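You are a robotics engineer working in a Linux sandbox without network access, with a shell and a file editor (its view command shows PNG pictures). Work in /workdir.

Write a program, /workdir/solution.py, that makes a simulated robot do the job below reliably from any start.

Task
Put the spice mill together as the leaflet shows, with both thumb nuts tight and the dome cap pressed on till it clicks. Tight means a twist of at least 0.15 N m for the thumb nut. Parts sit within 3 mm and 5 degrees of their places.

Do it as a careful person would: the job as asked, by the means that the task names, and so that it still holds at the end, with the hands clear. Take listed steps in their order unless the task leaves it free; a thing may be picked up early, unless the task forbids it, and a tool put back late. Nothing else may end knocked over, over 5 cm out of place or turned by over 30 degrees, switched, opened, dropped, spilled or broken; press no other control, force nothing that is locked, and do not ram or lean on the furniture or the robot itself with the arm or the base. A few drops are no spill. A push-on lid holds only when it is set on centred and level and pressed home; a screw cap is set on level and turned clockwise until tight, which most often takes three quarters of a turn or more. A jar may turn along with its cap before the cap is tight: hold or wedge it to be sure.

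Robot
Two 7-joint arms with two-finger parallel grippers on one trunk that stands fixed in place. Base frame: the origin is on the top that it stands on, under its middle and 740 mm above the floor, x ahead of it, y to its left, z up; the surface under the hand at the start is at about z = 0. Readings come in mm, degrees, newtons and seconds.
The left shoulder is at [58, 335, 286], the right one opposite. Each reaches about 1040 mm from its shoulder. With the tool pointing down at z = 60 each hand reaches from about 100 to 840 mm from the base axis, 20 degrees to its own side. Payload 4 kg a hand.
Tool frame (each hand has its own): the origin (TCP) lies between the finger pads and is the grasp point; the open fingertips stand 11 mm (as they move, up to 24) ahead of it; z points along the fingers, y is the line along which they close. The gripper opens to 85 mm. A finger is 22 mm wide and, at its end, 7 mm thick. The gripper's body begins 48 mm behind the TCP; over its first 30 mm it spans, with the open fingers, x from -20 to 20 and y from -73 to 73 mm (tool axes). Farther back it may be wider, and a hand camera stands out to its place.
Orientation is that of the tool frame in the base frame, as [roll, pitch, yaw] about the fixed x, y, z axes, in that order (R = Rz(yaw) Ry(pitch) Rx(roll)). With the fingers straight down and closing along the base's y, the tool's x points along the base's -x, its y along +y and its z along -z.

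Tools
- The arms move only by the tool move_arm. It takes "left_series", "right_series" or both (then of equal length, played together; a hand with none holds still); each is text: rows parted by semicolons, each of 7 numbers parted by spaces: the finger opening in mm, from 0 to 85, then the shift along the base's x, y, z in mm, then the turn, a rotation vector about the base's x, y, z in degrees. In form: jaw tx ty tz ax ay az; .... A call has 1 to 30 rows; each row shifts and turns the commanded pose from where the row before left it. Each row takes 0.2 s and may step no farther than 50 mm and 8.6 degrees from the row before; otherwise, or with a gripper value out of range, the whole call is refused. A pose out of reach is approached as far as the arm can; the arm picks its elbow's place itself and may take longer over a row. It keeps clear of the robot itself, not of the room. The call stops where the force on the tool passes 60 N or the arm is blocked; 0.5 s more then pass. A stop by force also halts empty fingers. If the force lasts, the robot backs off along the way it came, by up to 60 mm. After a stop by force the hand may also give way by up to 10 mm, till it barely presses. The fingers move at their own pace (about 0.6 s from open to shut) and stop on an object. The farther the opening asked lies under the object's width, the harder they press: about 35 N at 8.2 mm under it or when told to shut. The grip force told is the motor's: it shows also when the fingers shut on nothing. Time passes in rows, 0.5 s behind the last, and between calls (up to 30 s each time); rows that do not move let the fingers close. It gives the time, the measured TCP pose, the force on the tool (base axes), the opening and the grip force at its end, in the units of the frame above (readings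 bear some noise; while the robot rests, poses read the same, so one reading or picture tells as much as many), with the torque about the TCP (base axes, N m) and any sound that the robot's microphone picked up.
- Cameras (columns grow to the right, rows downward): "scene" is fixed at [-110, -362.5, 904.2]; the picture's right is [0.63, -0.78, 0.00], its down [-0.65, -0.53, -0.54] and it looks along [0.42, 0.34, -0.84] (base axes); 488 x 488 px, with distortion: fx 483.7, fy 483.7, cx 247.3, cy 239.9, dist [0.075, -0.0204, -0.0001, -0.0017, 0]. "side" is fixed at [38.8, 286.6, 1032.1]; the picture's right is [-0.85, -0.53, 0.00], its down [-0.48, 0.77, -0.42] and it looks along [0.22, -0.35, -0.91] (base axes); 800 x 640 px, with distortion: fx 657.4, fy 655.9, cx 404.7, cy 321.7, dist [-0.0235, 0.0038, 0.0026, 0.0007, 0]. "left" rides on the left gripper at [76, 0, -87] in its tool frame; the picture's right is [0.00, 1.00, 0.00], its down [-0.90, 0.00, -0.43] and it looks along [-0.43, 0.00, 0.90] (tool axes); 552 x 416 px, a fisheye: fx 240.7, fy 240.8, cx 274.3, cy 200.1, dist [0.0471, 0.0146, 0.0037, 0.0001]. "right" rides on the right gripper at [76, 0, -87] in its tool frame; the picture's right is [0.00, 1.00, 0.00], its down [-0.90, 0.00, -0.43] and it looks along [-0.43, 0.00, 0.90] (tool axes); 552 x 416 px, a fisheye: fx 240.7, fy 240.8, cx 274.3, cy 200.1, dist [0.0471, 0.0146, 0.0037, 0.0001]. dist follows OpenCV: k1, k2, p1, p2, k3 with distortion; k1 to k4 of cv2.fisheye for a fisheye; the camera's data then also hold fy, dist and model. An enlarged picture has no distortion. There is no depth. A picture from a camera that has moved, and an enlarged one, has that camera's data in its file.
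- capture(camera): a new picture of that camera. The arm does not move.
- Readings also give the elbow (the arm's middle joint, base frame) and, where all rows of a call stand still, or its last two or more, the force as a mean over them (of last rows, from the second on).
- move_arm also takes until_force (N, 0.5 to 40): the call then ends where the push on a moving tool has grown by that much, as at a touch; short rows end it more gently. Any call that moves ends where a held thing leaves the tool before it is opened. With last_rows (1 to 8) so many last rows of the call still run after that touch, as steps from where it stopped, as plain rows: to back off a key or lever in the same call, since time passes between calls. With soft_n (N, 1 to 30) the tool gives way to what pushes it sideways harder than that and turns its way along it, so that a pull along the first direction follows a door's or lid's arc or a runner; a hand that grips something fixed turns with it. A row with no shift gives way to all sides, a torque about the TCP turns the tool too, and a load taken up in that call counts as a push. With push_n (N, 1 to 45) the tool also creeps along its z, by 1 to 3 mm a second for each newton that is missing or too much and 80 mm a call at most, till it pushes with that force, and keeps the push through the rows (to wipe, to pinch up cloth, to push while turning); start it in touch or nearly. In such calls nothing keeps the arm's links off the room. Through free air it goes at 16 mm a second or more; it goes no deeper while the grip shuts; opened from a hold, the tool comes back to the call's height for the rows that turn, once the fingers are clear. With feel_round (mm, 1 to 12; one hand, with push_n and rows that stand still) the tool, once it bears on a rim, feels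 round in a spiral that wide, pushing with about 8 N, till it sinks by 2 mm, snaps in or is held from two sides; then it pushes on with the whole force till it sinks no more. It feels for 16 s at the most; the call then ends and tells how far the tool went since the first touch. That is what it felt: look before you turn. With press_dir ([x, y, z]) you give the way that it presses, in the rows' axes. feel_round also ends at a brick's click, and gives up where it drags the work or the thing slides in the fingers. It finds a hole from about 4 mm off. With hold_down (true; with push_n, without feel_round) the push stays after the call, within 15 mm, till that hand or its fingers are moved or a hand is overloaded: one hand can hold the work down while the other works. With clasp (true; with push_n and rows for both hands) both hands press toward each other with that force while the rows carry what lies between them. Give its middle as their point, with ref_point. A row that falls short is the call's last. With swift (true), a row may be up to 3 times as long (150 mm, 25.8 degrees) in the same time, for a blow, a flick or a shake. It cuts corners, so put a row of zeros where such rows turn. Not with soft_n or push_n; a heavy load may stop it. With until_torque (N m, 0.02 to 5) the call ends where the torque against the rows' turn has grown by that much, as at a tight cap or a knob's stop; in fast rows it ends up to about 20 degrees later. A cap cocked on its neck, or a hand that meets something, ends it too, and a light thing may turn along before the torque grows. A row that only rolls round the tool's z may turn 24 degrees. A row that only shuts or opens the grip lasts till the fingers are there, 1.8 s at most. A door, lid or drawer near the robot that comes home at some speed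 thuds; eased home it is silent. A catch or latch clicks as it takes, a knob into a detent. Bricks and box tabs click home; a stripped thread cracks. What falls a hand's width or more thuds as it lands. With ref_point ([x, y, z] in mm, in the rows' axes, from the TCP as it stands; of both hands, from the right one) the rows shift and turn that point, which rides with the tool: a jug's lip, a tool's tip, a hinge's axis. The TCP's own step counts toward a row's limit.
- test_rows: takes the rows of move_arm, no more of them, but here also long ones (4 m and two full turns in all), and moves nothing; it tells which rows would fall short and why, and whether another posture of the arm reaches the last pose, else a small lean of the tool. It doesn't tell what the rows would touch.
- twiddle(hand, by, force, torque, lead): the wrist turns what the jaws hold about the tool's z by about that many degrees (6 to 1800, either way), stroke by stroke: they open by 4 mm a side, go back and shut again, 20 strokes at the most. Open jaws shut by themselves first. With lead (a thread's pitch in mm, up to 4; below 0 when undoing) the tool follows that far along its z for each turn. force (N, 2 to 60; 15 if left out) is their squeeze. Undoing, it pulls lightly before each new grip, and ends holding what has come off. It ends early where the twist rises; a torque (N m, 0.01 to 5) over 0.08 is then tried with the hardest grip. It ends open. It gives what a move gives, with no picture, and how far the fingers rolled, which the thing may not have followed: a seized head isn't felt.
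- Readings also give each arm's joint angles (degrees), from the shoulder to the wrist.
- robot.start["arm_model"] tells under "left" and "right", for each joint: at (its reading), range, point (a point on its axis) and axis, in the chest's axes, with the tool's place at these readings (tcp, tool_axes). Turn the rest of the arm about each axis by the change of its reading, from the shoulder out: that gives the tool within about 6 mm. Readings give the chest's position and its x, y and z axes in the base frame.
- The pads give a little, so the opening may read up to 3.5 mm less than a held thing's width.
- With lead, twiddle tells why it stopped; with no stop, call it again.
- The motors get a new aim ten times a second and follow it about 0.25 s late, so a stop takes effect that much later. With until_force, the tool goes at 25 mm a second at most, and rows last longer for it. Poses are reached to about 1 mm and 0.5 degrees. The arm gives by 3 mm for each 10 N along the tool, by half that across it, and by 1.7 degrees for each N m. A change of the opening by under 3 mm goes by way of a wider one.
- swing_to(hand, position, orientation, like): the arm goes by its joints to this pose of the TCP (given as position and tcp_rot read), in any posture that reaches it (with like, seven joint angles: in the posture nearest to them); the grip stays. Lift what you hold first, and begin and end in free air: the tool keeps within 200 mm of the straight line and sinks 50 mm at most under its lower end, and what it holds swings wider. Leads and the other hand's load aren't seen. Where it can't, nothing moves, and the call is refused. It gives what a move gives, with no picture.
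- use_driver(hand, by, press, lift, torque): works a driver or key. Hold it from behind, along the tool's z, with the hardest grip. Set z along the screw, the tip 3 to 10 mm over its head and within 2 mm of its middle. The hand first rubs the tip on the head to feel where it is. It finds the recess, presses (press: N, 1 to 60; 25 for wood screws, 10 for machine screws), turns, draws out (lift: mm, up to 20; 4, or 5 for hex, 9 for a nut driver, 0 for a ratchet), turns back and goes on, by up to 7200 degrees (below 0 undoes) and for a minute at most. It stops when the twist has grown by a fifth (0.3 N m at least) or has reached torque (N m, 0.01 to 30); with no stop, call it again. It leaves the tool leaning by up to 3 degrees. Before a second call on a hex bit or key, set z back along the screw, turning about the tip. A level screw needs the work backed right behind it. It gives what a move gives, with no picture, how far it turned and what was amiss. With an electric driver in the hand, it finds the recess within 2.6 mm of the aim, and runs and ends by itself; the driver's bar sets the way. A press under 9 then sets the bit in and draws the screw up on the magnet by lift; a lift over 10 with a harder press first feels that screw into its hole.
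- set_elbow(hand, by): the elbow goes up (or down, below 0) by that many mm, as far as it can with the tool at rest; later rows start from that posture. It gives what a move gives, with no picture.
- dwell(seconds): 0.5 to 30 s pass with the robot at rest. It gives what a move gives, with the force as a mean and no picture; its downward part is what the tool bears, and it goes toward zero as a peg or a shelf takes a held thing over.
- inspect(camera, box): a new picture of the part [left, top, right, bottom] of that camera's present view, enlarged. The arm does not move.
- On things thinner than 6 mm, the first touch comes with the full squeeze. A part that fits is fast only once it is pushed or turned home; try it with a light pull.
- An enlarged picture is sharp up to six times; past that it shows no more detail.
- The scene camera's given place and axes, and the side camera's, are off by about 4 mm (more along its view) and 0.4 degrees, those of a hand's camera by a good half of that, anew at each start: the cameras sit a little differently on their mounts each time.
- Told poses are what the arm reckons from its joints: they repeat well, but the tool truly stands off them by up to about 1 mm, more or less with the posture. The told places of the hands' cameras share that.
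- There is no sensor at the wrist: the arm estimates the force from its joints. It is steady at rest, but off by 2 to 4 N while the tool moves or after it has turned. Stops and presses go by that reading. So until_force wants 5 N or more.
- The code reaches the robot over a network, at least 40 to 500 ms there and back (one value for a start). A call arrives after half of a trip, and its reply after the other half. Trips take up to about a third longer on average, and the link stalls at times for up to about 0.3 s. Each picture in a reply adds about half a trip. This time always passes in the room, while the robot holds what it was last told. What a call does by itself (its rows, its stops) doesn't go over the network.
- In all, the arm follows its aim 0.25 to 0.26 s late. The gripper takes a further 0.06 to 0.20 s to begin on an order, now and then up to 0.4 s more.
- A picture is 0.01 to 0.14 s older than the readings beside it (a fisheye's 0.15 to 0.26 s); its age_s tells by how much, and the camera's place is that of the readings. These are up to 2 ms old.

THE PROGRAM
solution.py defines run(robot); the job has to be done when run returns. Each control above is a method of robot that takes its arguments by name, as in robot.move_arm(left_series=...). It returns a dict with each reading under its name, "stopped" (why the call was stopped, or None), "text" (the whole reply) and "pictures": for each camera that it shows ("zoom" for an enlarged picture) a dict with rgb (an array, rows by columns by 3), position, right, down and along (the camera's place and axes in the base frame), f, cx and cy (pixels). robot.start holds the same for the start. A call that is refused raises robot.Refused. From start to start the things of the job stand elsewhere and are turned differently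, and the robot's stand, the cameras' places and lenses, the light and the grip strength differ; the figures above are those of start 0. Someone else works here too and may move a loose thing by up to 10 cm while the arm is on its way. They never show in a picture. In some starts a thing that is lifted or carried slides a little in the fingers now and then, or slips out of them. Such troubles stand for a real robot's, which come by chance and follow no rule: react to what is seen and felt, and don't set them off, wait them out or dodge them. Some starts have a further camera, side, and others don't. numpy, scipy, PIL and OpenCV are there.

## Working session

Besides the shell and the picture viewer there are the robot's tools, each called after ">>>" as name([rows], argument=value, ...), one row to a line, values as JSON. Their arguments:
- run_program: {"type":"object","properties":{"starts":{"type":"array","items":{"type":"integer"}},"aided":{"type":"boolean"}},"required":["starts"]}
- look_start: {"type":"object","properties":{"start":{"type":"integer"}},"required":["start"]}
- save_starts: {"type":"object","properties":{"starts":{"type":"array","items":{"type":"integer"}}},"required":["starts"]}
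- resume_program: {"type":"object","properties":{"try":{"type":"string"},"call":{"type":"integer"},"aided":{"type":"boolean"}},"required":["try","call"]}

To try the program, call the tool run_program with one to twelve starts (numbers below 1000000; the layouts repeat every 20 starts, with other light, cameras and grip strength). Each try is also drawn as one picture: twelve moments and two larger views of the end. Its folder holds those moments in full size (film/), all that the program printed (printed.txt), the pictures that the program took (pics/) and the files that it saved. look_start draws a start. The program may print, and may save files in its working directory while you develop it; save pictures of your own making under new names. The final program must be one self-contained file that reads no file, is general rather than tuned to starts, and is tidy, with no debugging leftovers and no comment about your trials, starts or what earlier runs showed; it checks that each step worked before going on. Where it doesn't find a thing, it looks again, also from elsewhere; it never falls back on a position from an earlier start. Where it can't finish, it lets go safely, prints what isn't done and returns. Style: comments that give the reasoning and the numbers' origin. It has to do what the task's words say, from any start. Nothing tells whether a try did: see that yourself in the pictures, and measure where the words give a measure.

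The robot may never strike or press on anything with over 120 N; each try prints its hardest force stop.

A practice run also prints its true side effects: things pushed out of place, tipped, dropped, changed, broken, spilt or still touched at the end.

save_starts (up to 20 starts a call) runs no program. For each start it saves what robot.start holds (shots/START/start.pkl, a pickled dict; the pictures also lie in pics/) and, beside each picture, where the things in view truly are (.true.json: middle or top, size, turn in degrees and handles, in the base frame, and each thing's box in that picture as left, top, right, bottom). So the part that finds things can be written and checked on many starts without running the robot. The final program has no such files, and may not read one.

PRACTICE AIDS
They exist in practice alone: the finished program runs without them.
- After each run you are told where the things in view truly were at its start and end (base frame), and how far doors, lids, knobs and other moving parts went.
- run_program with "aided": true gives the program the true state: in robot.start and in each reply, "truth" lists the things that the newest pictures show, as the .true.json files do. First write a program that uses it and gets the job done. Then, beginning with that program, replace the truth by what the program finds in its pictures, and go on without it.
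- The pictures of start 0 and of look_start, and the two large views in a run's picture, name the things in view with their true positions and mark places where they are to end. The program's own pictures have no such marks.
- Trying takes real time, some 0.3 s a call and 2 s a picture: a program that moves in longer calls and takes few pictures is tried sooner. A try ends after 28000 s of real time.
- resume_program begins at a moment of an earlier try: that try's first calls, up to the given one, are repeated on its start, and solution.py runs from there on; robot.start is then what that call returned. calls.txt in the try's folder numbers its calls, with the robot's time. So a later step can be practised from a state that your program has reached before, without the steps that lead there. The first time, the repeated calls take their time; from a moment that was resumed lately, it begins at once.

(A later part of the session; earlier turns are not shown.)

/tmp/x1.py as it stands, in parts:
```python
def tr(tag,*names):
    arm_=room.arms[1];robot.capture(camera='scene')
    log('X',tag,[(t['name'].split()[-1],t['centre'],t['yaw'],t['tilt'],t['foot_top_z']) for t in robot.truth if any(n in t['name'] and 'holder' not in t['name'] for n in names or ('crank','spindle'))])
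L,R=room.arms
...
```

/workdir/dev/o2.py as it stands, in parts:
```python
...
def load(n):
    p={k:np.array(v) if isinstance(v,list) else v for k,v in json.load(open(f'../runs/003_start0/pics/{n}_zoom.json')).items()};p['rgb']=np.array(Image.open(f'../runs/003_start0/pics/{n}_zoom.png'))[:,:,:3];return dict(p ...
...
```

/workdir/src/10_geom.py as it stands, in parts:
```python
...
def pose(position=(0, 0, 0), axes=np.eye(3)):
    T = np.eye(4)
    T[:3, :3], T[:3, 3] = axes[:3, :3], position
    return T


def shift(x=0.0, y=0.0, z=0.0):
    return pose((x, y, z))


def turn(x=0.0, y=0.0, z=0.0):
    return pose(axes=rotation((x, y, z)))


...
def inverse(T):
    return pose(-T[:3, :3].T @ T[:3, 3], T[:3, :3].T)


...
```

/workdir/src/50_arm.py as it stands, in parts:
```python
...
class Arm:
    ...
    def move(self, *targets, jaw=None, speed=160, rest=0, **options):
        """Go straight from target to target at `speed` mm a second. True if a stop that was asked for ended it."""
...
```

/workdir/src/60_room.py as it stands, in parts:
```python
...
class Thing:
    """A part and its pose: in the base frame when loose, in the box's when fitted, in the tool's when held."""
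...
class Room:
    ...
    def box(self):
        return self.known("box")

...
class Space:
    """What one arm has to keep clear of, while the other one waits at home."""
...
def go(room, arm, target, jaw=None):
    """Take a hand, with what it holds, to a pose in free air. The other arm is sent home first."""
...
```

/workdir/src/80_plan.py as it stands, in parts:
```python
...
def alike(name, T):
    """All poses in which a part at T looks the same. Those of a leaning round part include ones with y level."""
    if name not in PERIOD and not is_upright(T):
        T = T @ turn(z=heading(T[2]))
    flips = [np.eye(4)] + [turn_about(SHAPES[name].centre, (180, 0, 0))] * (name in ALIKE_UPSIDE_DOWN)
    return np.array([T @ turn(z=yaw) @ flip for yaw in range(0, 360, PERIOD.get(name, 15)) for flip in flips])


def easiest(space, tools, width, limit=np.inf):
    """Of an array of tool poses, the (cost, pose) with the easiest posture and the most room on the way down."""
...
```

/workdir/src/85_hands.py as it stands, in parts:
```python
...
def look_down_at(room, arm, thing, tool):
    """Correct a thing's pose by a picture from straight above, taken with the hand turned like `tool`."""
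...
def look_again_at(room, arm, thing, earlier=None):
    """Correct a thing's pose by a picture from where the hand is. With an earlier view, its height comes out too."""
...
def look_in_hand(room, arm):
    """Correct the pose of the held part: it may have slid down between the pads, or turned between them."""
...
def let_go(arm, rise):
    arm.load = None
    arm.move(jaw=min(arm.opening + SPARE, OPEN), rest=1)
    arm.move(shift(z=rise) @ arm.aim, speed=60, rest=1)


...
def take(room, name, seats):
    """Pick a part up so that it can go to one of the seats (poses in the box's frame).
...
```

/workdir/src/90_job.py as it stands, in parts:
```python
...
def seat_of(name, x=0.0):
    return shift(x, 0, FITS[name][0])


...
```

```bash
cd /workdir && cat dev/tail.py; cat dev/ed.py; cat dev/resume.txt; cat /tmp/x0.py; cat /tmp/x1.py; cat lg.sh lv.sh lx.sh; cat dev/rec.py
```

```text
# ---- development harness
import sys;sys.path.insert(0,'/workdir/dev')
import harness
run=harness.wrap(globals())
import glob
def sub(f,a,b):
    f=glob.glob(f'/workdir/src/{f}*.py')[0] if isinstance(f,int) else f
    s=open(f).read();assert s.count(a)==1,(f,a,s.count(a));open(f,'w').write(s.replace(a,b))
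def between(f,a,b,new):
    f=glob.glob(f'/workdir/src/{f}*.py')[0] if isinstance(f,int) else f
    s=open(f).read();assert s.count(a)==1,(f,a,s.count(a));i=s.index(a);j=s.index(b,i+1) if b else len(s);open(f,'w').write(s[:i]+new+s[j:])
023_start7 331 /tmp/x1.py
def tr(tag,*names):
    arm_=room.arms[1];robot.capture(camera='scene')
    log('X',tag,[(t['name'].split()[-1],t['centre'],t['yaw'],t['tilt'],t['foot_top_z']) for t in robot.truth if any(n in t['name'] and 'holder' not in t['name'] for n in names or ('crank','spindle'))])
L,R=room.arms
for a in room.arms: a.aim=a.tool.copy()
L.aim=L.home.copy()
room.loose.remove(room.known('crank'))
R.jaw=0
IMS=[]
def side(arm,az):
    top=room.box.pose[:3,3]+(0,0,143);d=rotation(az*Z)@X
    T=downward(0,0,0,az)@turn(y=-55);e=(T@arm.mount)[:3,3]
    T=pose(top+d*150+(0,0,12)-e)@T
    go(room,arm,T,jaw=85)
def snap_(arm):
    v=room.look(arm,around(room.box.pose[:3,3]+(0,0,143),28));IMS.append(cv2.resize(v.rgb,(600,600)));cv2.imwrite('side.png',(255*(np.hstack(IMS)[:,:,::-1]/255.)**.7).astype(np.uint8))
def tr(tag,*names):
    arm_=room.arms[1];robot.capture(camera='scene')
    log('X',tag,[(t['name'].split()[-1],t['centre'],t['yaw'],t['tilt'],t['foot_top_z']) for t in robot.truth if any(n in t['name'] and 'holder' not in t['name'] for n in names or ('crank','spindle'))])
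L,R=room.arms
for a in room.arms: a.aim=a.tool.copy()
L.aim=L.home.copy()
room.loose.remove(room.known('crank'))
R.jaw=0
IMS=[]
def side(arm,az):
    top=room.box.pose[:3,3]+(0,0,143);d=rotation(az*Z)@X
    T=downward(0,0,0,az)@turn(y=-55);e=(T@arm.mount)[:3,3]
    T=pose(top+d*150+(0,0,12)-e)@T
    go(room,arm,T,jaw=85)
def snap_(arm):
    v=room.look(arm,around(room.box.pose[:3,3]+(0,0,143),28));IMS.append(cv2.resize(v.rgb,(600,600)));cv2.imwrite('side.png',(255*(np.hstack(IMS)[:,:,::-1]/255.)**.7).astype(np.uint8))
R.move(jaw=26,rest=2);R.move(shift(z=60)@R.aim)
room.fitted.append(Thing('crank',seat_of('crank')@turn(z=38)))
seat=seat_of('cap');arm=take(room,'cap',alike('cap',seat))
_,tool=easiest(Space(room,arm),room.box.pose@alike('cap',seat)@inverse(arm.load.pose),18)
goal=inverse(room.box.pose)@tool@arm.load.pose
view=look_down_at(room,arm,room.box,tool)
go(room,arm,shift(z=15)@room.box.pose@goal@inverse(arm.load.pose));look_again_at(room,arm,room.box,view);look_in_hand(room,arm)
log('X here')
for dz in(3,1.5,0,-1.5,-3,-4.5,-6):
    arm.move(shift(z=dz)@room.box.pose@goal@inverse(arm.load.pose),speed=6,rest=3);tr(dz,'crank','spindle','cap')
let_go(arm,40);tr('free','crank','spindle','cap')
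side(R,-45);snap_(R)
#!/bin/sh
# lg.sh run pattern
for d in /workdir/runs/$1*; do echo "== $(basename $d)"; grep -E "$2" $d/log.txt | cut -c1-${3:-170}; done
#!/bin/sh
# lv.sh run from-pattern : vision/step lines
for d in /workdir/runs/$1*; do echo "== $(basename $d)"; sed -n "/${2:-.}/,/${3:-^END}/p" $d/log.txt | grep '^[^0-9]' | sed 's/np.float64//; s/look_//; s/  */ /g; s/-0\. /0 /g; s/0\. /0 /g' | cut -c1-200; done
#!/bin/sh
cat /workdir/runs/$1*/log.txt | grep -v -E "^[0-9]+ (inspect|capture)" | sed 's/| q.*//; s/stopped in.*FORCE.*/STOP/; s/\.0\([],]\)/\1/g' | cut -c1-${2:-200}
from full import *
import os,re,json
def pics_of(run):
    return [f for f in sorted(glob.glob(f'/workdir/runs/{run}/pics/*.png'),key=lambda f:int(os.path.basename(f).split('_')[0])) if not os.path.basename(f).startswith('000')]
def shape_of(n):
    if isinstance(n,tuple): return LEAFLET[n[1]][0] if n[0]=='LEAFLET' else hand_shape(n[1])
    return SHAPES[n] if n in SHAPES else globals()[n]
def records(run):
    R=pickle.load(open(f'/workdir/runs/{run}/R.pkl','rb'));P=pics_of(run)
    for r in R:
        r['run']=run
        for v in r['views']: v['file']=P[v['k']] if v['k']<len(P) else None
    return R
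def view_of(v):
    return View(dict(v['lens'],rgb=cv2.imread(v['file'])[:,:,::-1]),v['camera'],[(shape_of(n),T) for n,T in v['screens'] if n],v['tone'])
if __name__=='__main__':
    run=sys.argv[1];R=records(run);ims=[];lab=[]
    calls=[int(l.split()[0]) for l in open(f'/workdir/runs/{run}/log.txt') if re.match(r'\d+ (inspect|capture)',l)];P=pics_of(run)
    for a in sys.argv[2:]:
        n=int(a.rstrip('fr'));rs=[r for r in R if r['views'][0]['n']==n and r['name']]
        if rs and a[-1]!='r':
            r=max(rs,key=lambda r:(len(r['views']),r['r'][1]));ims.append(overlay(view_of(r['views'][0]),[(shape_of(r['name']),r['r'][0])],crop=a[-1]!='f'));lab.append(f"{n} {r['who']} {r['name']} {r['r'][1]:.2f}")
        else: ims.append(cv2.imread(P[calls.index(n)])[:,:,::-1]);lab.append(n)
    grid(ims,s=480,labels=lab,cols=min(4,len(ims)) if len(ims)!=6 else 3)
```

View /workdir/runs/026_start7/side.png

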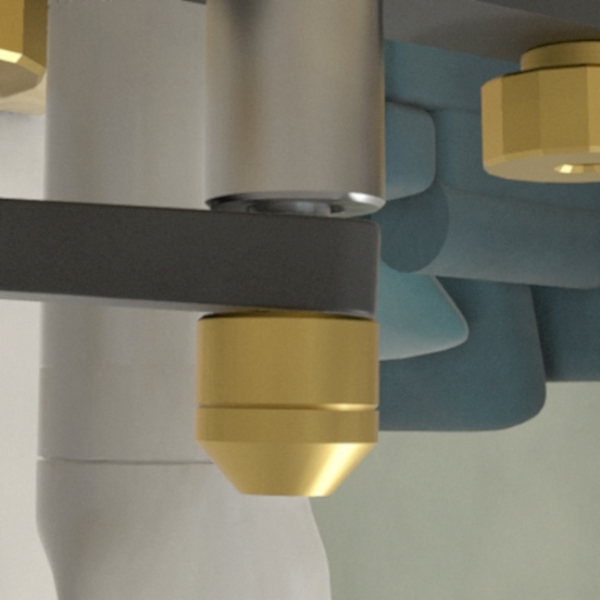

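```bash
cd /workdir && cat dev/harness.py; ./lx.sh 026 260 | tail -45; nproc; ls runs/026_start7
```

```text
from spy import *
import traceback,sys
def wrap(G):
    real=G['run'];S={};REC=[]
    norm=np.linalg.norm
    def shape_name(sh):
        for n,s in G['SHAPES'].items():
            if s is sh: return n
        for n in('SQUARE','TRUNK','COLUMN'):
            if G.get(n) is sh: return n
        for k,(s,_) in enumerate(G['LEAFLET']):
            if s is sh: return ('LEAFLET',k)
        if len(sh.solids)>10: return ('hand',int(round(2*(sh.solids[5].mid[1]-sh.solids[5].half[1]))))
    def true_of(name,p):
        tr=[x for x in (S['robot'].truth or []) if NAMES.get(x['name'])==name]
        if not tr: return ''
        t=min(tr,key=lambda x:norm(x['centre']-p));return f"err{np.round(p-t['centre'],1)} yaw{t['yaw']:.0f} tilt{t['tilt']}"
    V=G['View'];init=V.__init__
    def vinit(s,picture,*a,**k):
        init(s,picture,*a,**k);s.n=S['robot'].n;s.k=len(S['robot'].pics)-1
    V.__init__=vinit
    def vrec(v): return dict(n=v.n,k=v.k,lens={a:b for a,b in v.lens.items() if a!='rgb'},camera=v.camera,tone=v.table_tone,screens=[(shape_name(s),T) for s,T in v.screens])
    def patch(name,after=None,before=None):
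        if name not in G: return
        f=G[name]
        def g(*a,**k):
            if before: before(*a,**k)
            t=time.process_time();r=f(*a,**k)
            if after: after(r,time.process_time()-t,sys._getframe(1).f_code.co_name,*a,**k)
            return r
        G[name]=g
    def a_fit(r,dt,who,sights,T,frame,spread,reach):
        if who in('recognise','calibrate'): return
        sh=sights[0][1];n=shape_name(sh);D=G['inverse'](frame)@r[0]@G['inverse'](T)@frame
        log('  FIT',who,n,len(sights),'%.2f'%r[1],D[:3,3],np.round(G['rotation_vector'](D),1),true_of(n,G['apply'](r[0],sh.centre)))
        REC.append(dict(f='fit',who=who,name=n,views=[vrec(v) for v,_ in sights],T=T,frame=frame,spread=list(spread),reach=reach,r=r,truth=S['robot'].truth))
    def a_rec(r,dt,who,view,name,poses,reach,*a,**k):
        if who=='identify': return
        log('  REC',who,name,'%.2f'%r[0],(r[1]-poses[0])[:3,3],true_of(name,G['apply'](r[1],G['SHAPES'][name].centre)))
        REC.append(dict(f='rec',who=who,name=name,views=[vrec(view)],poses=poses,reach=reach,r=(r[1],r[0]),truth=S['robot'].truth))
    def a_id(r,dt,who,view,names,spot,reach,*a):
        log('  ID',spot[:2],reach,*a,round(r[0],2),r[1],r[1] and round(G['tilt_of'](r[2])),'%.1fs'%dt,r[1] and true_of(r[1],G['apply'](r[2],G['SHAPES'][r[1]].centre)))
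        REC.append(dict(f='id',who=who,name=r[1],names=names,views=[vrec(view)],spot=spot,reach=reach,r=(r[2],r[0]),truth=S['robot'].truth))
    patch('fit',a_fit);patch('recognise',a_rec);patch('identify',a_id)
    patch('plan_pick',lambda r,dt,who,room,th,*a:log('  PLAN',th.name,th.middle,r and (r.arm.side,round(r.cost,1),'tilt',round(180-G['tilt_of'](r.tool)),'grip',r.grip.cost),'%.1fs'%dt))
    def a_ff(r,dt,who,room,views):
        t=[x for x in (S['robot'].start.get('truth') or []) if x['name']=='leaflet']
        log('  LEAFLET',G['apply'](room.leaflet,[96.5,0,0])[:2],'%.1f'%G['heading'](room.leaflet[:3,0]),t and (t[0]['centre'][:2],t[0]['yaw']+90),room.table.ravel())
        REC.append(dict(f='ff',who=who,name=None,views=[vrec(v) for v in views],truth=S['robot'].truth))
    patch('find_furniture',a_ff)
    patch('square_yaw',lambda r,*a:log('  SQUARE',r))
    for n in('set_down','recover','survey','feel_onto','clear_front'):
        patch(n,before=lambda *a,n=n,**k:log('>',n,*[x for x in a if isinstance(x,(str,float))]))
    for k,(w,f,*args) in enumerate(G['STEPS']):
        def g(*a,f=f,w=w,k=k):
            log('STEP',w,'call',S['robot'].n,'cpu %.0f'%time.process_time(),'t%.0f'%S['robot'].last['t']);save_state(a[0],k);return f(*a)
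        G['STEPS'][k]=(w,g,*args)
    def th(t): return t and dict(t.__dict__,shape=None)
    def unth(d):
        if d:
            t=G['Thing'](d['name'],d['pose']);t.__dict__.update(d,shape=t.shape);return t
    STATES={}
    def save_state(room,k):
        import copy
        STATES[S['robot'].n]=copy.deepcopy(dict(k=k,room={a:b for a,b in room.__dict__.items() if a not in('arms','fixtures','loose','fitted','robot')},
          fixtures=[(shape_name(s),T) for s,T in room.fixtures],loose=[th(t) for t in room.loose],fitted=[th(t) for t in room.fitted],
          arms=[dict(a.__dict__,robot=None,load=th(a.load),last_seen=None,reply=None,lens=dict(a.lens,rgb=np.shape(a.lens['rgb']))) for a in room.arms]))
    def load_state(robot,d):
        room=object.__new__(G['Room']);room.__dict__.update(d['room'])
        room.fixtures=[(G['LEAFLET'][n[1]][0] if isinstance(n,tuple) else G[n],T) for n,T in d['fixtures']]
        room.loose=[unth(t) for t in d['loose']];room.fitted=[unth(t) for t in d['fitted']];room.arms=[]
        for a in d['arms']:
            arm=object.__new__(G['Arm']);arm.__dict__.update(a,robot=robot,load=unth(a['load']),last_seen=room.last_seen,lens=dict(a['lens'],rgb=np.zeros(a['lens']['rgb'],np.uint8)));arm.read(robot.start);room.arms.append(arm)
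        return room
    def pr(*a): log('PRINT',*a);print(*a)
    G['print']=pr
    def run(robot):
        S['robot']=Spy(robot)
        try:
            if robot.start['t']>1:
                run_,call,*rest=open('/workdir/dev/resume.txt').read().split();S['robot'].n=int(call)
                d=pickle.load(open(f'/workdir/runs/{run_}/S.pkl','rb'))[int(call)];room=load_state(S['robot'],d)
                if rest and rest[0].endswith('.py'): exec(open(rest[0]).read(),dict(G,room=room,robot=S['robot'],log=log,true_of=true_of))
                else: G['do_steps'](room,G['STEPS'][d['k']:d['k']+int(rest[0]) if rest else None])
            else: real(S['robot'])
        except Exception: log('CRASH',traceback.format_exc())
        log('END cpu %.0f'%time.process_time())
        pickle.dump(REC,open('R.pkl','wb'));pickle.dump(STATES,open('S.pkl','wb'))
    return run
  PLAN cap [ 223.94 -229.12    8.55] ('left', np.float64(2.6), 'tilt', 0, 'grip', np.int64(0)) 0.2s
334 mo r  t1017 443.3,-315.1,236 -179.8,0.3,51.4 F-1.5,-1.8,-0.2 Mz-0.37 w26/0  
335 mo r  t1020 389.9,-450.8,410.2 -179.9,0,-20 F-1.9,-1.1,2.4 Mz-0.51 w26/0  
336 sw r  t1022 390.2,-450.4,410.1 -179.9,0,-19.8 F-1.3,-1.2,2.6 Mz-0.51 w26/0  
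337 mo l  t1029 305.2,-88.6,209.7 179.7,0.1,-61 F1.9,1.5,-0.1 Mz-0.13 w84.8/0  
338 mo l  t1031 204.1,-158,199.1 180,0.1,-75.2 F0.1,1.1,1.9 Mz-0.25 w84.8/0  
339 mo l until_force=12.0 t1035 204.7,-157.1,119 -180,0.1,-75.1 F-0.6,-0.7,-0.5 Mz0.28 w84.8/0  
  REC look_down_at cap 0.87 [-0.18  0.52  0.  ] err[-0.2  0.4 -0.4] yaw95 tilt0
341 mo l until_force=12.0 t1040 223.9,-228.7,54.8 179.9,-0.3,-75.1 F1,0.3,-0.5 Mz-0.07 w27.6/0  
  FIT look_again_at cap 1 0.76 [-0.42  0.31 -0.  ] [ 0. -0. -0.] err[-0.7  0.7 -0.4] yaw95 tilt0
  FIT look_again_at cap 2 0.77 [ 0.24 -0.39  1.05] [ 0.  0. -0.] err[-0.4  0.3  0.6] yaw95 tilt0
343 mo l  t1041 223.9,-228.7,55 179.9,-0.4,-75.1 F1.3,0.3,-1.1 Mz-0.07 w27.6/0  
344 mo l until_force=9.0 t1043 223.8,-229,25.9 179.9,-0.3,-75.1 F-0.6,-0.3,0.8 Mz0.15 w27.6/0  
345 mo l  t1045 223.9,-229,26.1 179.9,-0.4,-75.1 F-0.4,-0.9,1 Mz0.19 w17.6/34  
346 mo l  t1046 224.2,-228.9,61.8 179.9,-0.4,-75.1 F-0.6,-0.3,-1.9 Mz-0.24 w17.6/35  
347 mo l  t1052 342.8,88.7,242.4 179.5,-0.1,-127.6 F-0.4,-1.4,2.1 Mz-0.26 w17.6/35  
  REC look_down_at box 1.13 [-0.32 -1.06  0.  ] err[ 0.6 -0.8 -0.5] yaw7 tilt0
349 mo l until_force=12.0 t1057 297.2,28.8,187.1 179.6,-0.1,-127.5 F0.9,1,-0.3 Mz0.3 w17.6/34  
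  FIT look_again_at box 1 0.98 [0.31 0.32 0.  ] [-0.  -0.   0.1] err[ 0.9 -0.5 -0.5] yaw7 tilt0
  FIT look_again_at box 2 0.98 [-0.07 -0.11  0.77] [ 0. -0. -0.] err[ 0.8 -0.6  0.3] yaw7 tilt0
  FIT look_in_hand cap 1 0.87 [-0.01  0.03  0.27] [ 0. -0. -0.] err[0.3 0.2 0.3] yaw43 tilt0
X here
352 mo l  t1061 297.3,28.8,176.4 179.5,-0.1,-127.5 F-0.3,1.4,1 Mz0.32 w17.6/35  
X 3 [('spindle', [297, 30, 100], 137, 1, [46, 154]), ('crank', [321, 55, 152], 47, 8, [127, 177]), ('cap', [297, 29, 159], 42, 0, [150, 167])]
354 mo l  t1062 297,28.9,175.2 179.6,-0.1,-127.5 F0.2,1.2,1.2 Mz0.32 w17.6/35  
X 1.5 [('spindle', [297, 29, 100], 139, 1, [46, 154]), ('crank', [321, 56, 152], 49, 8, [127, 177]), ('cap', [297, 29, 158], 42, 0, [149, 166])]
356 mo l  t1064 297.2,28.6,173.9 179.6,-0.2,-127.5 F0.3,1.1,3.1 Mz0.41 w17.6/34  
X 0 [('spindle', [297, 29, 100], 139, 1, [46, 154]), ('crank', [320, 56, 152], 49, 8, [127, 177]), ('cap', [297, 29, 156], 42, 0, [148, 165])]
358 mo l  t1066 297.3,28.3,173.7 179.6,-0.1,-127.5 F-0.1,1,5.6 Mz0.39 w17.6/34  
X -1.5 [('spindle', [296, 29, 100], 139, 0, [46, 154]), ('crank', [320, 55, 152], 49, 7, [128, 176]), ('cap', [297, 29, 156], 42, 0, [148, 165])]
360 mo l  t1068 297.3,28.5,173.6 179.7,-0.2,-127.5 F-0.2,0.4,7.4 Mz0.41 w17.6/35  
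X -3 [('spindle', [297, 29, 100], 139, 0, [46, 154]), ('crank', [320, 55, 152], 49, 7, [128, 176]), ('cap', [297, 29, 156], 42, 0, [147, 165])]
362 mo l  t1070 297.3,28.5,172.6 179.6,-0.2,-127.5 F-2,0.9,9.9 Mz0.37 w17.6/35 heard: snap 
X -4.5 [('spindle', [297, 29, 100], 139, 1, [46, 154]), ('crank', [320, 55, 154], 49, 3, [133, 176]), ('cap', [297, 29, 155], 42, 1, [146, 164])]
364 mo l  t1072 297.2,28.4,172.6 179.8,-0.1,-127.5 F-2.2,1.3,15.2 Mz0.38 w17.6/34  
X -6 [('spindle', [297, 29, 100], 139, 1, [46, 154]), ('crank', [320, 55, 154], 49, 3, [133, 176]), ('cap', [297, 29, 155], 42, 1, [146, 164])]
366 mo l  t1074 297.2,28.7,172.6 179.6,-0.1,-127.5 F-1,-0.2,0.1 Mz0.29 w27.6/0  
367 mo l  t1075 296.2,29.3,206.7 179.8,-0.2,-127.6 F-0.7,0.8,-1.5 Mz0.02 w27.6/0  
X free [('spindle', [297, 30, 100], 139, 1, [46, 154]), ('crank', [320, 57, 154], 48, 4, [132, 176]), ('cap', [297, 31, 155], 42, 1, [147, 164])]
369 mo l  t1082 404.6,411.4,377.7 179.7,0,5.9 F0.5,-1,-3.6 Mz-0.02 w27.6/0  
370 mo l  t1084 390.7,450.1,409.4 179.7,-0.4,19.7 F0.1,-1.7,-2.7 Mz0.36 w27.6/0  
371 sw l  t1085 389.8,449.6,410.2 179.8,0.1,20.1 F0.3,0.7,-3.9 Mz0.35 w27.6/0  
372 mo r  t1092 323.6,2.4,210.1 179.6,55.1,-45.4 F0,-1.3,-1.8 Mz-0.02 w85.2/0  
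373 mo r until_force=12.0 t1094 323.1,2.5,168.2 179.6,55.2,-45.4 F0.8,-1,3.2 Mz0.11 w85.2/0  
END cpu 3
2
R.pkl
S.pkl
calls.txt
film
film.png
log.txt
pics
printed.txt
side.png
solution.py
```

```bash
cd /workdir && ls shots/0 shots/0/pics; python - <<'E'
import json
t=json.load(open('shots/0/pics/000_scene.true.json')) if __import__('os').path.exists('shots/0/pics/000_scene.true.json') else None
print(json.dumps(t)[:3000])
E
ls runs/023_start7; ls -la --time-style=full-iso runs/023_start7 runs/023_start0 | head -40; ls runs/023_start7/pics | wc -l
```

```text
shots/0:
pics
start.pkl

shots/0/pics:
000_left.json
000_left.png
000_left.true.json
000_right.json
000_right.png
000_right.true.json
000_scene.json
000_scene.png
000_scene.true.json
000_side.json
000_side.png
000_side.true.json
{"time_s": 0.0, "things": [{"name": "wooden mill box", "centre": [262.0, 78.0, 62.0], "size": [130.0, 112.0, 124.0], "yaw": 2.0, "tilt": 0, "foot_top_z": [0.0, 124.0], "box": [160, 201, 237, 282]}, {"name": "little mill drawer", "centre": [218.0, -286.0, 18.0], "size": [58.0, 105.0, 36.0], "yaw": 75.0, "tilt": 0, "foot_top_z": [0.0, 36.0], "box": [296, 337, 353, 374]}, {"name": "grinding ring", "centre": [407.0, 9.0, 10.0], "size": [44.0, 44.0, 20.0], "yaw": -85.0, "tilt": 0, "foot_top_z": [0.0, 20.0], "box": [255, 209, 274, 230]}, {"name": "grinding spindle", "centre": [347.0, 276.0, 54.0], "size": [27.0, 27.0, 108.0], "yaw": 31.0, "tilt": 0, "foot_top_z": [0.0, 108.0], "box": [153, 150, 167, 184]}, {"name": "brass hopper", "centre": [237.0, 269.0, 22.0], "size": [58.0, 58.0, 45.0], "yaw": 103.0, "tilt": 0, "foot_top_z": [0.0, 45.0], "box": [112, 190, 141, 221]}, {"name": "bearing bridge", "centre": [269.0, 397.0, 5.0], "size": [104.0, 18.0, 9.0], "yaw": 127.0, "tilt": 0, "foot_top_z": [0.0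, 9.0], "box": [79, 171, 124, 180]}, {"name": "steel collar", "centre": [309.0, -108.0, 11.0], "size": [18.0, 18.0, 22.0], "yaw": 176.0, "tilt": 0, "foot_top_z": [0.0, 22.0], "box": [275, 272, 283, 284]}, {"name": "mill crank", "centre": [3.0, -130.0, 19.0], "size": [84.0, 23.0, 38.0], "yaw": -142.0, "tilt": 0, "foot_top_z": [0.0, 38.0], "box": [177, 380, 194, 429]}, {"name": "thumb nut", "centre": [196.0, -145.0, 7.0], "size": [24.0, 24.0, 14.0], "yaw": -150.0, "tilt": 0, "foot_top_z": [0.0, 14.0], "box": [254, 322, 266, 335]}, {"name": "thumb nut", "centre": [348.0, -186.0, 7.0], "size": [24.0, 24.0, 14.0], "yaw": -176.0, "tilt": 0, "foot_top_z": [0.0, 14.0], "box": [315, 281, 327, 293]}, {"name": "dome cap", "centre": [345.0, -242.0, 9.0], "size": [18.0, 18.0, 17.0], "yaw": -140.0, "tilt": 0, "foot_top_z": [0.0, 17.0], "box": [338, 299, 348, 309]}, {"name": "leaflet", "centre": [579.0, 40.0, 133.0], "size": [420.0, 193.0, 265.0], "yaw": -90.0, "tilt": 0, "foot_top_z": [0.0, 265.0], "box": [206, 27, 418, 242]}, {"name": "spindle holder", "centre": [340.0, 200.0, 8.0], "size": [60.0, 60.0, 16.0], "yaw": -90.0, "tilt": 0, "foot_top_z": [0.0, 16.0], "box": [164, 182, 199, 213]}]}
R.pkl
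S.pkl
calls.txt
film
film.png
log.txt
pics
printed.txt
solution.py
runs/023_start0:
total 2364
drwxr-xr-x  4 agent agent    4096 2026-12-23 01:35:35.492613714 +0000 .
drwxr-xr-x 41 agent agent    4096 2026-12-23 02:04:54.360697799 +0000 ..
-rw-r--r--  1 agent agent  908477 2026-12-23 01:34:27.224610450 +0000 R.pkl
-rw-r--r--  1 agent agent  108720 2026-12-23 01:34:27.232492880 +0000 S.pkl
-rw-r--r--  1 agent agent   16351 1970-01-01 00:00:00.000000000 +0000 calls.txt
drwxr-xr-x  2 agent agent    4096 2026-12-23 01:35:35.260613703 +0000 film
-rw-r--r--  1 agent agent 1126664 1970-01-01 00:00:00.000000000 +0000 film.png
-rw-r--r--  1 agent agent  133197 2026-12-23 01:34:27.212340049 +0000 log.txt
drwxr-xr-x  2 agent agent   12288 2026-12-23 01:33:57.316136491 +0000 pics
-rw-r--r--  1 agent agent     253 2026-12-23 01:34:18.882065056 +0000 printed.txt
-rw-r--r--  1 agent agent   85959 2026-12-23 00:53:04.036033624 +0000 solution.py

runs/023_start7:
total 1868
drwxr-xr-x  4 agent agent    4096 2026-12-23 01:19:19.080567035 +0000 .
drwxr-xr-x 41 agent agent    4096 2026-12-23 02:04:54.360697799 +0000 ..
-rw-r--r--  1 agent agent  500692 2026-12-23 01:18:30.728564724 +0000 R.pkl
-rw-r--r--  1 agent agent  123862 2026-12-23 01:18:30.733115517 +0000 S.pkl
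-rw-r--r--  1 agent agent    8083 1970-01-01 00:00:00.000000000 +0000 calls.txt
drwxr-xr-x  2 agent agent    4096 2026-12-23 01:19:18.952567029 +0000 film
-rw-r--r--  1 agent agent 1094198 1970-01-01 00:00:00.000000000 +0000 film.png
-rw-r--r--  1 agent agent   53477 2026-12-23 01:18:30.722135850 +0000 log.txt
drwxr-xr-x  2 agent agent   12288 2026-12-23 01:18:10.588084748 +0000 pics
-rw-r--r--  1 agent agent     205 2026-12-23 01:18:23.452379497 +0000 printed.txt
-rw-r--r--  1 agent agent   85959 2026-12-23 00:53:03.834109703 +0000 solution.py
282
```

```bash
cd /workdir && ./lx.sh 023_start7 230 | sed -n '/STEP put the dome/,$p' | cut -c1-220; cat runs/023_start7/printed.txt; cat dev/spy.py
```

```text
STEP put the dome cap on call 356 cpu 39 t1016
  PLAN cap [ 223.94 -229.12    8.55] ('left', np.float64(1.6), 'tilt', 0, 'grip', np.int64(0)) 0.2s
357 mo r  t1023 434.3,-347,282.6 -179.9,0.4,29 F-0.7,-1.6,0.9 Mz-0.4 w26/0  
358 mo r  t1026 389.2,-450.3,410.4 -179.9,0.1,-20.3 F-0.7,-1.2,1.5 Mz-0.44 w26/0  
359 mo l  t1033 304.5,-89.4,209.8 179.9,0,-60.9 F0.3,1.2,0.4 Mz-0.11 w84.8/0  
360 mo l  t1035 203.9,-158,198.9 179.8,0.1,-75.1 F-0.3,1.6,0.7 Mz-0.05 w84.8/0  
361 mo l until_force=12.0 t1039 204.7,-157.7,119 179.7,0,-75 F1.7,-0.4,1 Mz0.15 w84.8/0  
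  REC look_down_at cap 0.87 [-0.03  0.26  0.  ] err[-0.1  0.1 -0.4] yaw95 tilt0
363 mo l until_force=12.0 t1044 224.3,-229.4,55 179.7,0,-75 F-1.5,0.4,-1.3 Mz-0.09 w27.6/0  
  FIT look_again_at cap 1 0.78 [-0.68  0.2  -0.  ] [ 0. -0.  0.] err[-0.8  0.3 -0.4] yaw95 tilt0
  FIT look_again_at cap 2 0.70 [ 0.26 -0.33  0.83] [0. 0. 0.] err[-0.5  0.   0.4] yaw95 tilt0
365 mo l  t1045 223.5,-229.5,55.3 179.7,0,-75 F0,-0.5,-1.4 Mz-0.02 w27.6/0  
366 mo l until_force=9.0 t1047 223.4,-229.3,26.8 179.7,0,-75 F-1.8,0.8,0.5 Mz-0.25 w27.6/0  
367 mo l  t1049 223.5,-229.3,27 179.7,0,-75 F-1.6,1.3,1 Mz-0.24 w17.6/35  
368 mo l  t1050 224,-229.4,62 179.7,0,-75 F-1.2,0,-1.5 Mz-0.48 w17.6/35  
369 mo l  t1055 222.9,21.8,207.7 179.8,-0.3,7.1 F-0.8,-0.2,-1.6 Mz-0.12 w17.6/35  
  REC look_down_at box 1.13 [ 0.15 -1.31  0.  ] err[ 0.4 -0.4 -0.8] yaw7 tilt0
  FIT look_in_hand cap 1 0.94 [-0.94  0.05  0.95] [ 0.  -0.6 -0. ] err[-0.2 -0.5  0.1] yaw177 tilt0
372 mo l until_force=12.0 t1060 298,29.4,189.1 179.8,-0.7,7.5 F-1.4,-0.1,0.5 Mz0.01 w17.6/35  
  FIT look_again_at box 1 0.92 [-0.54 -0.43  0.  ] [-0.  0. -0.] err[-0.1 -0.9 -0.8] yaw7 tilt0
  FIT look_again_at box 2 0.94 [0.28 0.15 1.08] [-0.   0.  -0.1] err[ 0.2 -0.7  0.3] yaw7 tilt0
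  FIT look_in_hand cap 1 0.95 [-0.54 -0.01  0.89] [0.  1.4 0. ] err[-0.5 -0.9 -1.4] yaw177 tilt1
> feel_onto
375 mo l  t1062 298,29.3,189.3 179.8,0.8,7.5 F-0.7,0,0.8 Mz0.11 w17.6/35  
376 mo l until_force=6.0 t1065 297.9,29.3,174.6 179.9,0.8,7.5 F-0.4,-0.7,0.7 Mz0.17 w17.6/35  
377 mo l  t1067 298,29.3,173.3 179.9,0.8,7.5 F0.5,-1.1,0.7 Mz0.18 w27.6/0 heard: snap 
378 mo l  t1068 298.3,29.1,199.1 179.8,0.7,7.5 F-0.3,-0.8,-2.3 Mz-0.1 w27.6/0  
  FIT look_again_at box 1 0.88 [-0.03 -0.08 -0.  ] [-0.   0.   0.1] err[ 0.1 -0.8  0.3] yaw7 tilt0
  FIT check_seated cap 1 0.83 [ 0.41 -0.41 -1.38] [-0.   0.5 -0. ] err[-0.4 -0.1 -0.6] yaw177 tilt1
STEP press the dome cap home call 380 cpu 41 t1068
381 mo l until_force=12.0 t1071 295.7,29.2,201.7 179.9,0.1,-52.6 F1,0,3.6 Mz0.04 w0/27  
  FIT look_again_at box 1 0.99 [ 0.25  0.35 -0.  ] [0.  0.  0.1] err[ 0.4 -0.4  0.3] yaw7 tilt0
383 mo l until_force=6.0 t1073 295.9,30,192 179.9,0.1,-52.5 F-1.6,-0.2,-1.7 Mz0.03 w0/28  
384 mo l push_n=25 t1076 296.5,28.6,188.8 -180,-0.2,-52.6 F-4.8,4.4,24.9 Mz-0.06 w0/25  
385 mo l  t1078 295.7,29.8,216.5 -180,-0.3,-52.6 F-0.3,1,-3.7 Mz-0.06 w0/28  
PRINT Trying to press the dome cap home: the cap didn't click.
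> recover
STEP press the dome cap home call 385 cpu 41 t1078
386 mo l until_force=12.0 t1080 296.2,30.5,189 -180,-0.2,-52.6 F0.2,-1.1,3.5 Mz0.2 w0/28  
  FIT look_again_at box 1 0.97 [ 0.11 -0.06 -0.  ] [ 0.   0.  -0.1] err[-0.5 -0.5  0.3] yaw7 tilt0
388 mo l until_force=6.0 t1081 296.3,30.1,189 -180,-0.2,-52.6 F-0.7,-0.4,0.7 Mz-0.08 w0/28 STOP
389 mo l push_n=25 t1084 296.5,29.4,188.6 -179.9,-0.2,-52.6 F-3.1,3.6,25.6 Mz-0.18 w0/25  
390 mo l  t1086 296.5,30.5,218.4 179.7,-0.1,-52.6 F-0.3,2.2,-1.9 Mz-0.34 w0/28  
PRINT Trying to press the dome cap home: the cap didn't click.
> recover
STEP press the dome cap home call 390 cpu 41 t1086
391 mo l until_force=12.0 t1088 295.7,30.8,189.8 179.6,0,-52.6 F0.7,0,2.3 Mz0.22 w0/29  
  FIT look_again_at box 1 0.98 [-0.06  0.08 -0.  ] [0.  0.  0.1] err[-0.6 -0.4  0.3] yaw7 tilt0
393 mo l until_force=6.0 t1090 296,30.2,188.8 179.9,0.4,-52.6 F-1.1,-1.6,-0.2 Mz-0.03 w0/28 STOP
394 mo l push_n=25 t1092 296.2,29.2,188.9 -180,-0.1,-52.7 F-4.8,1.7,24.6 Mz0 w0/25  
395 mo l  t1094 296,31.1,215.7 179.9,0.1,-52.2 F-0.7,-1.7,-2.2 Mz-0.22 w0/28  
PRINT Trying to press the dome cap home: the cap didn't click.
PRINT Not done: press the dome cap home
396 mo l  t1099 388.9,451.5,396.8 179.7,0.4,20.3 F-0.9,-1.5,-1.8 Mz-0.16 w0/28  
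397 sw l  t1100 389.7,450,410.3 -179.8,0.1,20.2 F-0.5,-1.3,-2.1 Mz-0.23 w0/28  
END cpu 41
Trying to press the dome cap home: the cap didn't click.
Trying to press the dome cap home: the cap didn't click.
Trying to press the dome cap home: the cap didn't click.
Not done: press the dome cap home
import pickle,time,re
import numpy as np
def log(*a):
    with open('log.txt','a') as f: print(*a,file=f)
NAMES={'wooden mill box':'box','little mill drawer':'drawer','grinding ring':'ring','grinding spindle':'spindle','brass hopper':'hopper','bearing bridge':'bridge','steel collar':'collar','mill crank':'crank','thumb nut':'nut','dome cap':'cap','spindle holder':'holder'}
np.set_printoptions(precision=2,suppress=True,linewidth=200)
class Spy:
    """logs every call of the robot"""
    def __init__(s,robot): s._r=robot;s.start=robot.start;s.Refused=robot.Refused;s.n=0;s.last=robot.start;s.truth=robot.start.get('truth');s.pics={}
    def save(s): pickle.dump(dict(start=s.start,pics=s.pics),open('D.pkl','wb'))
    def __getattr__(s,name):
        def call(**k):
            s.n+=1
            try: r=getattr(s._r,name)(**k)
            except s.Refused as e: log(s.n,name,'REFUSED',e);raise
            s.truth=r.get('truth',s.truth)
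            if name in('inspect','capture'): log(s.n,name,k);s.pics[s.n]=None;return r
            s.last=r
            if name=='dwell': return r
            if name=='test_rows': log(s.n,name,r['text']);return r
            sides=[k['hand']] if 'hand' in k else [h for h in('left','right') if h+'_series' in k] or ['left','right']
            o={a:b for a,b in k.items() if not a.endswith('series') and a not in('hand','like','position','orientation')}
            ex=[l for l in r['text'].split('\n') if not l.startswith(('t:','left_','right_','chest','left joints allow','right joints allow','stops so far','hardest press of'))]
            for h in sides:
                f=lambda v:','.join(f'{x:g}' for x in v)
                log(s.n,name[:2],h[0],' '.join(f'{a}={b}' for a,b in o.items()),'t%.0f'%r['t'],f(r[h+'_position']),f(r[h+'_tcp_rot']),'F'+f(r[h+'_wrist_force']),'Mz%g'%r[h+'_moment'][2],'w%g/%.0f'%(r[h+'_grip_width'],r[h+'_grip_force']),' / '.join(ex).replace('the force on the tool changed by as much as was asked','FORCE').replace("the commanded pose now lies on the row's",'..'),'| q',f([round(x) for x in r[h+'_joint angles']]))
            return r
        return call
```

```bash
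cd /workdir && cp /tmp/x0.py dev/x0.py && cat dev/x0.py > /tmp/x1.py && cat >> /tmp/x1.py <<'E'
import os
V=len(os.listdir('/tmp/cnt'));open(f'/tmp/cnt/{V}','w')
log('X variant',V)
R.move(jaw=26,rest=2+V);R.move(shift(z=60)@R.aim)
room.fitted.append(Thing('crank',seat_of('crank')@turn(z=38)))
seat=seat_of('cap');arm=take(room,'cap',alike('cap',seat))
_,tool=easiest(Space(room,arm),room.box.pose@alike('cap',seat)@inverse(arm.load.pose),18)
goal=inverse(room.box.pose)@tool@arm.load.pose
view=look_down_at(room,arm,room.box,tool)
go(room,arm,shift(z=15)@room.box.pose@goal@inverse(arm.load.pose));look_again_at(room,arm,room.box,view);look_in_hand(room,arm)
at=lambda dz:shift(z=dz)@room.box.pose@goal@inverse(arm.load.pose)
T_=lambda tag:tr(tag,'crank','spindle','cap')
arm.move(at(3.5),speed=6,rest=2,until_force=6);T_('on pin')
if V%3==0:
    arm.move(at(-8),speed=60,rest=3);T_('pushed')
    let_go(arm,40);T_('free')
elif V%3==1:
    arm.move(at(-8),speed=15,rest=3);T_('pushed')
    let_go(arm,40);T_('free')
else:
    top=at(0)@arm.load.pose
    let_go(arm,30);T_('dropped')
    arm.move(jaw=0,rest=1)
    tool=pose(top[:3,3]+(0,0,17+24),arm.aim)
    arm.move(shift(z=4)@tool,rest=2);T_('over')
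    arm.move(shift(z=-9)@tool,speed=65,rest=3);T_('pushed')
    arm.move(shift(z=30)@tool,rest=2);T_('free')
E
rm -rf /tmp/cnt; mkdir /tmp/cnt
```

```text
(no output)
```

>>> resume_program(try="023_start7", call=351, aided=true)

```text
start 7: the program ran to its end; ended at 1066 s after 27 calls; force stops 0; side effects: none; picture: runs/027_start7/film.png
truly, at the start (base frame, mm): wooden mill box middle [297.0, 27.0, 62.0], turned 8.0 degrees; little mill drawer middle [291.0, -133.0, 18.0], turned -88.0 degrees; grinding ring middle [117.0, 224.0, 10.0], turned -24.0 degrees; grinding spindle middle [242.0, 134.0, 54.0], turned 151.0 degrees; brass hopper middle [265.0, 252.0, 22.0], turned 76.0 degrees; bearing bridge middle [534.0, 270.0, 5.0], turned -156.0 degrees; steel collar middle [408.0, -71.0, 11.0], turned 77.0 degrees; mill crank middle [451.0, -146.0, 19.0], turned -121.0 degrees; thumb nut middle [431.0, -424.0, 7.0], turned 111.0 degrees; thumb nut middle [317.0, -235.0, 7.0], turned 154.0 degrees; dome cap middle [224.0, -229.0, 9.0], turned 95.0 degrees; spindle holder middle [390.0, 150.0, 8.0], turned -90.0 degrees; leaflet middle [608.0, -24.0, 133.0], turned -87.0 degrees
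truly, at the end (base frame, mm): wooden mill box middle [296.0, 30.0, 62.0], turned 7.0 degrees; little mill drawer middle [298.0, 10.0, 30.0], turned 7.0 degrees; grinding ring middle [297.0, 30.0, 62.0], turned 33.0 degrees; grinding spindle middle [296.0, 30.0, 100.0], turned 137.0 degrees; brass hopper middle [296.0, 30.0, 82.0], turned 48.0 degrees; bearing bridge middle [296.0, 30.0, 109.0], turned -172.0 degrees; steel collar middle [297.0, 30.0, 125.0], turned 79.0 degrees; mill crank middle [320.0, 56.0, 154.0], turned 47.0 degrees; thumb nut middle [338.0, 35.0, 121.0], turned 134.0 degrees; thumb nut middle [255.0, 24.0, 121.0], turned 155.0 degrees; dome cap middle [297.0, 31.0, 155.0], turned 46.0 degrees; spindle holder middle [390.0, 150.0, 8.0], turned -90.0 degrees; leaflet middle [608.0, -24.0, 133.0], turned -87.0 degrees
```

>>> resume_program(try="023_start7", call=351, aided=true)

```text
start 7: the program ran to its end; ended at 1066 s after 27 calls; force stops 0; side effects: none; picture: runs/028_start7/film.png
truly, at the start (base frame, mm): wooden mill box middle [297.0, 27.0, 62.0], turned 8.0 degrees; little mill drawer middle [291.0, -133.0, 18.0], turned -88.0 degrees; grinding ring middle [117.0, 224.0, 10.0], turned -24.0 degrees; grinding spindle middle [242.0, 134.0, 54.0], turned 151.0 degrees; brass hopper middle [265.0, 252.0, 22.0], turned 76.0 degrees; bearing bridge middle [534.0, 270.0, 5.0], turned -156.0 degrees; steel collar middle [408.0, -71.0, 11.0], turned 77.0 degrees; mill crank middle [451.0, -146.0, 19.0], turned -121.0 degrees; thumb nut middle [431.0, -424.0, 7.0], turned 111.0 degrees; thumb nut middle [317.0, -235.0, 7.0], turned 154.0 degrees; dome cap middle [224.0, -229.0, 9.0], turned 95.0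 degrees; spindle holder middle [390.0, 150.0, 8.0], turned -90.0 degrees; leaflet middle [608.0, -24.0, 133.0], turned -87.0 degrees
truly, at the end (base frame, mm): wooden mill box middle [296.0, 30.0, 62.0], turned 7.0 degrees; little mill drawer middle [298.0, 10.0, 30.0], turned 7.0 degrees; grinding ring middle [297.0, 30.0, 62.0], turned 33.0 degrees; grinding spindle middle [297.0, 30.0, 101.0], turned 138.0 degrees; brass hopper middle [296.0, 30.0, 82.0], turned 48.0 degrees; bearing bridge middle [296.0, 30.0, 109.0], turned -172.0 degrees; steel collar middle [297.0, 30.0, 125.0], turned 79.0 degrees; mill crank middle [320.0, 56.0, 154.0], turned 48.0 degrees; thumb nut middle [338.0, 35.0, 121.0], turned 134.0 degrees; thumb nut middle [255.0, 24.0, 121.0], turned 155.0 degrees; dome cap middle [297.0, 31.0, 155.0], turned 37.0 degrees; spindle holder middle [390.0, 150.0, 8.0], turned -90.0 degrees; leaflet middle [608.0, -24.0, 133.0], turned -87.0 degrees
```

>>> resume_program(try="023_start7", call=351, aided=true)

```text
start 7: the program ran to its end; ended at 1069 s after 32 calls; force stops 0; side effects: none; picture: runs/029_start7/film.png
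truly, at the start (base frame, mm): wooden mill box middle [297.0, 27.0, 62.0], turned 8.0 degrees; little mill drawer middle [291.0, -133.0, 18.0], turned -88.0 degrees; grinding ring middle [117.0, 224.0, 10.0], turned -24.0 degrees; grinding spindle middle [242.0, 134.0, 54.0], turned 151.0 degrees; brass hopper middle [265.0, 252.0, 22.0], turned 76.0 degrees; bearing bridge middle [534.0, 270.0, 5.0], turned -156.0 degrees; steel collar middle [408.0, -71.0, 11.0], turned 77.0 degrees; mill crank middle [451.0, -146.0, 19.0], turned -121.0 degrees; thumb nut middle [431.0, -424.0, 7.0], turned 111.0 degrees; thumb nut middle [317.0, -235.0, 7.0], turned 154.0 degrees; dome cap middle [224.0, -229.0, 9.0], turned 95.0 degrees; spindle holder middle [390.0, 150.0, 8.0], turned -90.0 degrees; leaflet middle [608.0, -24.0, 133.0], turned -87.0 degrees
truly, at the end (base frame, mm): wooden mill box middle [296.0, 30.0, 62.0], turned 7.0 degrees; little mill drawer middle [298.0, 10.0, 30.0], turned 7.0 degrees; grinding ring middle [297.0, 30.0, 62.0], turned 33.0 degrees; grinding spindle middle [296.0, 30.0, 100.0], turned 136.0 degrees; brass hopper middle [296.0, 31.0, 82.0], turned 48.0 degrees; bearing bridge middle [296.0, 30.0, 109.0], turned -172.0 degrees; steel collar middle [297.0, 30.0, 125.0], turned 79.0 degrees; mill crank middle [321.0, 55.0, 154.0], turned 46.0 degrees; thumb nut middle [338.0, 35.0, 121.0], turned 134.0 degrees; thumb nut middle [255.0, 24.0, 121.0], turned 155.0 degrees; dome cap middle [297.0, 31.0, 155.0], turned 104.0 degrees; spindle holder middle [390.0, 150.0, 8.0], turned -90.0 degrees; leaflet middle [608.0, -24.0, 133.0], turned -87.0 degrees
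```

```bash
cd /workdir; for r in 027 028 029; do grep "X variant" runs/$r*/log.txt; ./lx.sh $r 260 | sed -n '/look_in_hand/,$p'; done
```

```text
X variant 0
  FIT look_in_hand cap 1 0.85 [ 0.    0.01 -0.47] [ 0.   0.1 -0. ] err[0.1 0.1 0.6] yaw47 tilt0
352 mo l until_force=6 t1060 296.9,28.8,176.1 179.8,0,-127.7 F-0.6,0,0.7 Mz0.08 w18/35  
X on pin [('spindle', [297, 30, 100], 137, 1, [46, 154]), ('crank', [321, 55, 152], 47, 8, [127, 177]), ('cap', [297, 29, 159], 47, 0, [151, 168])]
354 mo l  t1062 296.9,28.4,171.3 -180,0.1,-127.6 F-2.8,1,17.7 Mz0.25 w18/34 heard: snap 
X pushed [('spindle', [297, 29, 100], 137, 1, [46, 154]), ('crank', [320, 54, 154], 47, 3, [133, 176]), ('cap', [297, 29, 155], 46, 1, [146, 164])]
356 mo l  t1064 296.9,28.6,171.3 179.8,0,-127.6 F-0.5,-0.6,0.2 Mz0.16 w28/0  
357 mo l  t1066 296.5,29.1,204.3 179.8,0,-127.6 F-0.6,-1,-1.1 Mz-0.1 w28/0  
X free [('spindle', [296, 30, 100], 137, 1, [46, 154]), ('crank', [320, 56, 154], 47, 4, [132, 176]), ('cap', [297, 31, 155], 46, 1, [147, 164])]
END cpu 2
X variant 1
  FIT look_in_hand cap 1 0.86 [-0.28 -0.02  1.05] [0.  0.7 0. ] err[0.3 0.4 0.5] yaw38 tilt0
352 mo l until_force=6 t1060 296.9,28.1,177.4 179.8,0.8,-127.4 F-1.4,0.3,0.6 Mz0 w17.6/35  
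X on pin [('spindle', [297, 29, 100], 138, 1, [46, 154]), ('crank', [321, 55, 152], 48, 8, [127, 177]), ('cap', [297, 29, 160], 38, 1, [151, 169])]
354 mo l  t1062 296.2,27.6,172.6 179.9,1,-127.4 F-2.9,4.2,18.2 Mz0.13 w17.6/35 heard: snap 
X pushed [('spindle', [296, 29, 100], 138, 0, [46, 154]), ('crank', [320, 54, 155], 48, 3, [134, 176]), ('cap', [297, 29, 155], 37, 1, [146, 164])]
356 mo l  t1064 296.2,27.7,172.6 179.9,1.1,-127.5 F-0.8,0.3,0.6 Mz0.08 w27.6/0  
357 mo l  t1066 296.2,28.2,206.1 179.9,0.6,-127.4 F-1.2,-0.1,-1.1 Mz-0.1 w27.6/0  
X free [('spindle', [297, 30, 101], 138, 1, [46, 155]), ('crank', [320, 56, 154], 48, 4, [132, 176]), ('cap', [297, 31, 155], 37, 1, [147, 164])]
END cpu 2
X variant 2
  FIT look_in_hand cap 1 0.85 [-0.21  0.04 -0.14] [ 0.  -4.9  0. ] err[-0.1  0.2  1.8] yaw117 tilt0
352 mo l until_force=6 t1060 296.4,29.6,181.5 179.8,-4.2,-52.7 F0.1,-1.1,2 Mz0.1 w17.6/35 STOP
X on pin [('spindle', [297, 30, 100], 136, 1, [46, 154]), ('crank', [321, 55, 152], 46, 8, [127, 177]), ('cap', [297, 29, 163], 117, 4, [153, 172])]
354 mo l  t1061 296.5,29.5,181.5 179.6,-4.6,-52.7 F-0.2,-1.4,1.2 Mz0.09 w27.6/0  
355 mo l  t1062 296.1,29.7,211.6 179.5,-4.6,-52.7 F0,-1.5,0.3 Mz-0.01 w27.6/0  
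X dropped [('spindle', [296, 30, 100], 136, 1, [46, 154]), ('crank', [321, 56, 152], 46, 8, [127, 177]), ('cap', [297, 31, 156], 104, 1, [148, 165])]
357 mo l  t1064 296,29.7,211.4 179.5,-4.6,-52.7 F0.1,-1.7,0.1 Mz-0.02 w0/28  
358 mo l  t1065 296.5,29.8,193 179.5,-4.6,-52.6 F0,-2.1,1.2 Mz0.2 w0/28  
X over [('spindle', [296, 30, 100], 136, 1, [46, 154]), ('crank', [321, 56, 152], 46, 8, [127, 177]), ('cap', [297, 31, 156], 104, 1, [148, 165])]
360 mo l  t1067 297.5,28,187.8 179.7,-4.8,-52.7 F-2.5,-0.2,18.8 Mz0.23 w0/25 heard: snap 
X pushed [('spindle', [297, 29, 100], 136, 1, [46, 154]), ('crank', [321, 54, 154], 46, 5, [131, 176]), ('cap', [297, 30, 155], 104, 2, [146, 164])]
362 mo l  t1069 296.9,29.6,219.1 179.5,-4.6,-52.7 F-0.4,-1.8,1.3 Mz-0.03 w0/28  
X free [('spindle', [296, 30, 100], 136, 1, [46, 154]), ('crank', [321, 55, 154], 46, 4, [132, 176]), ('cap', [297, 31, 155], 104, 1, [146, 164])]
END cpu 2
```

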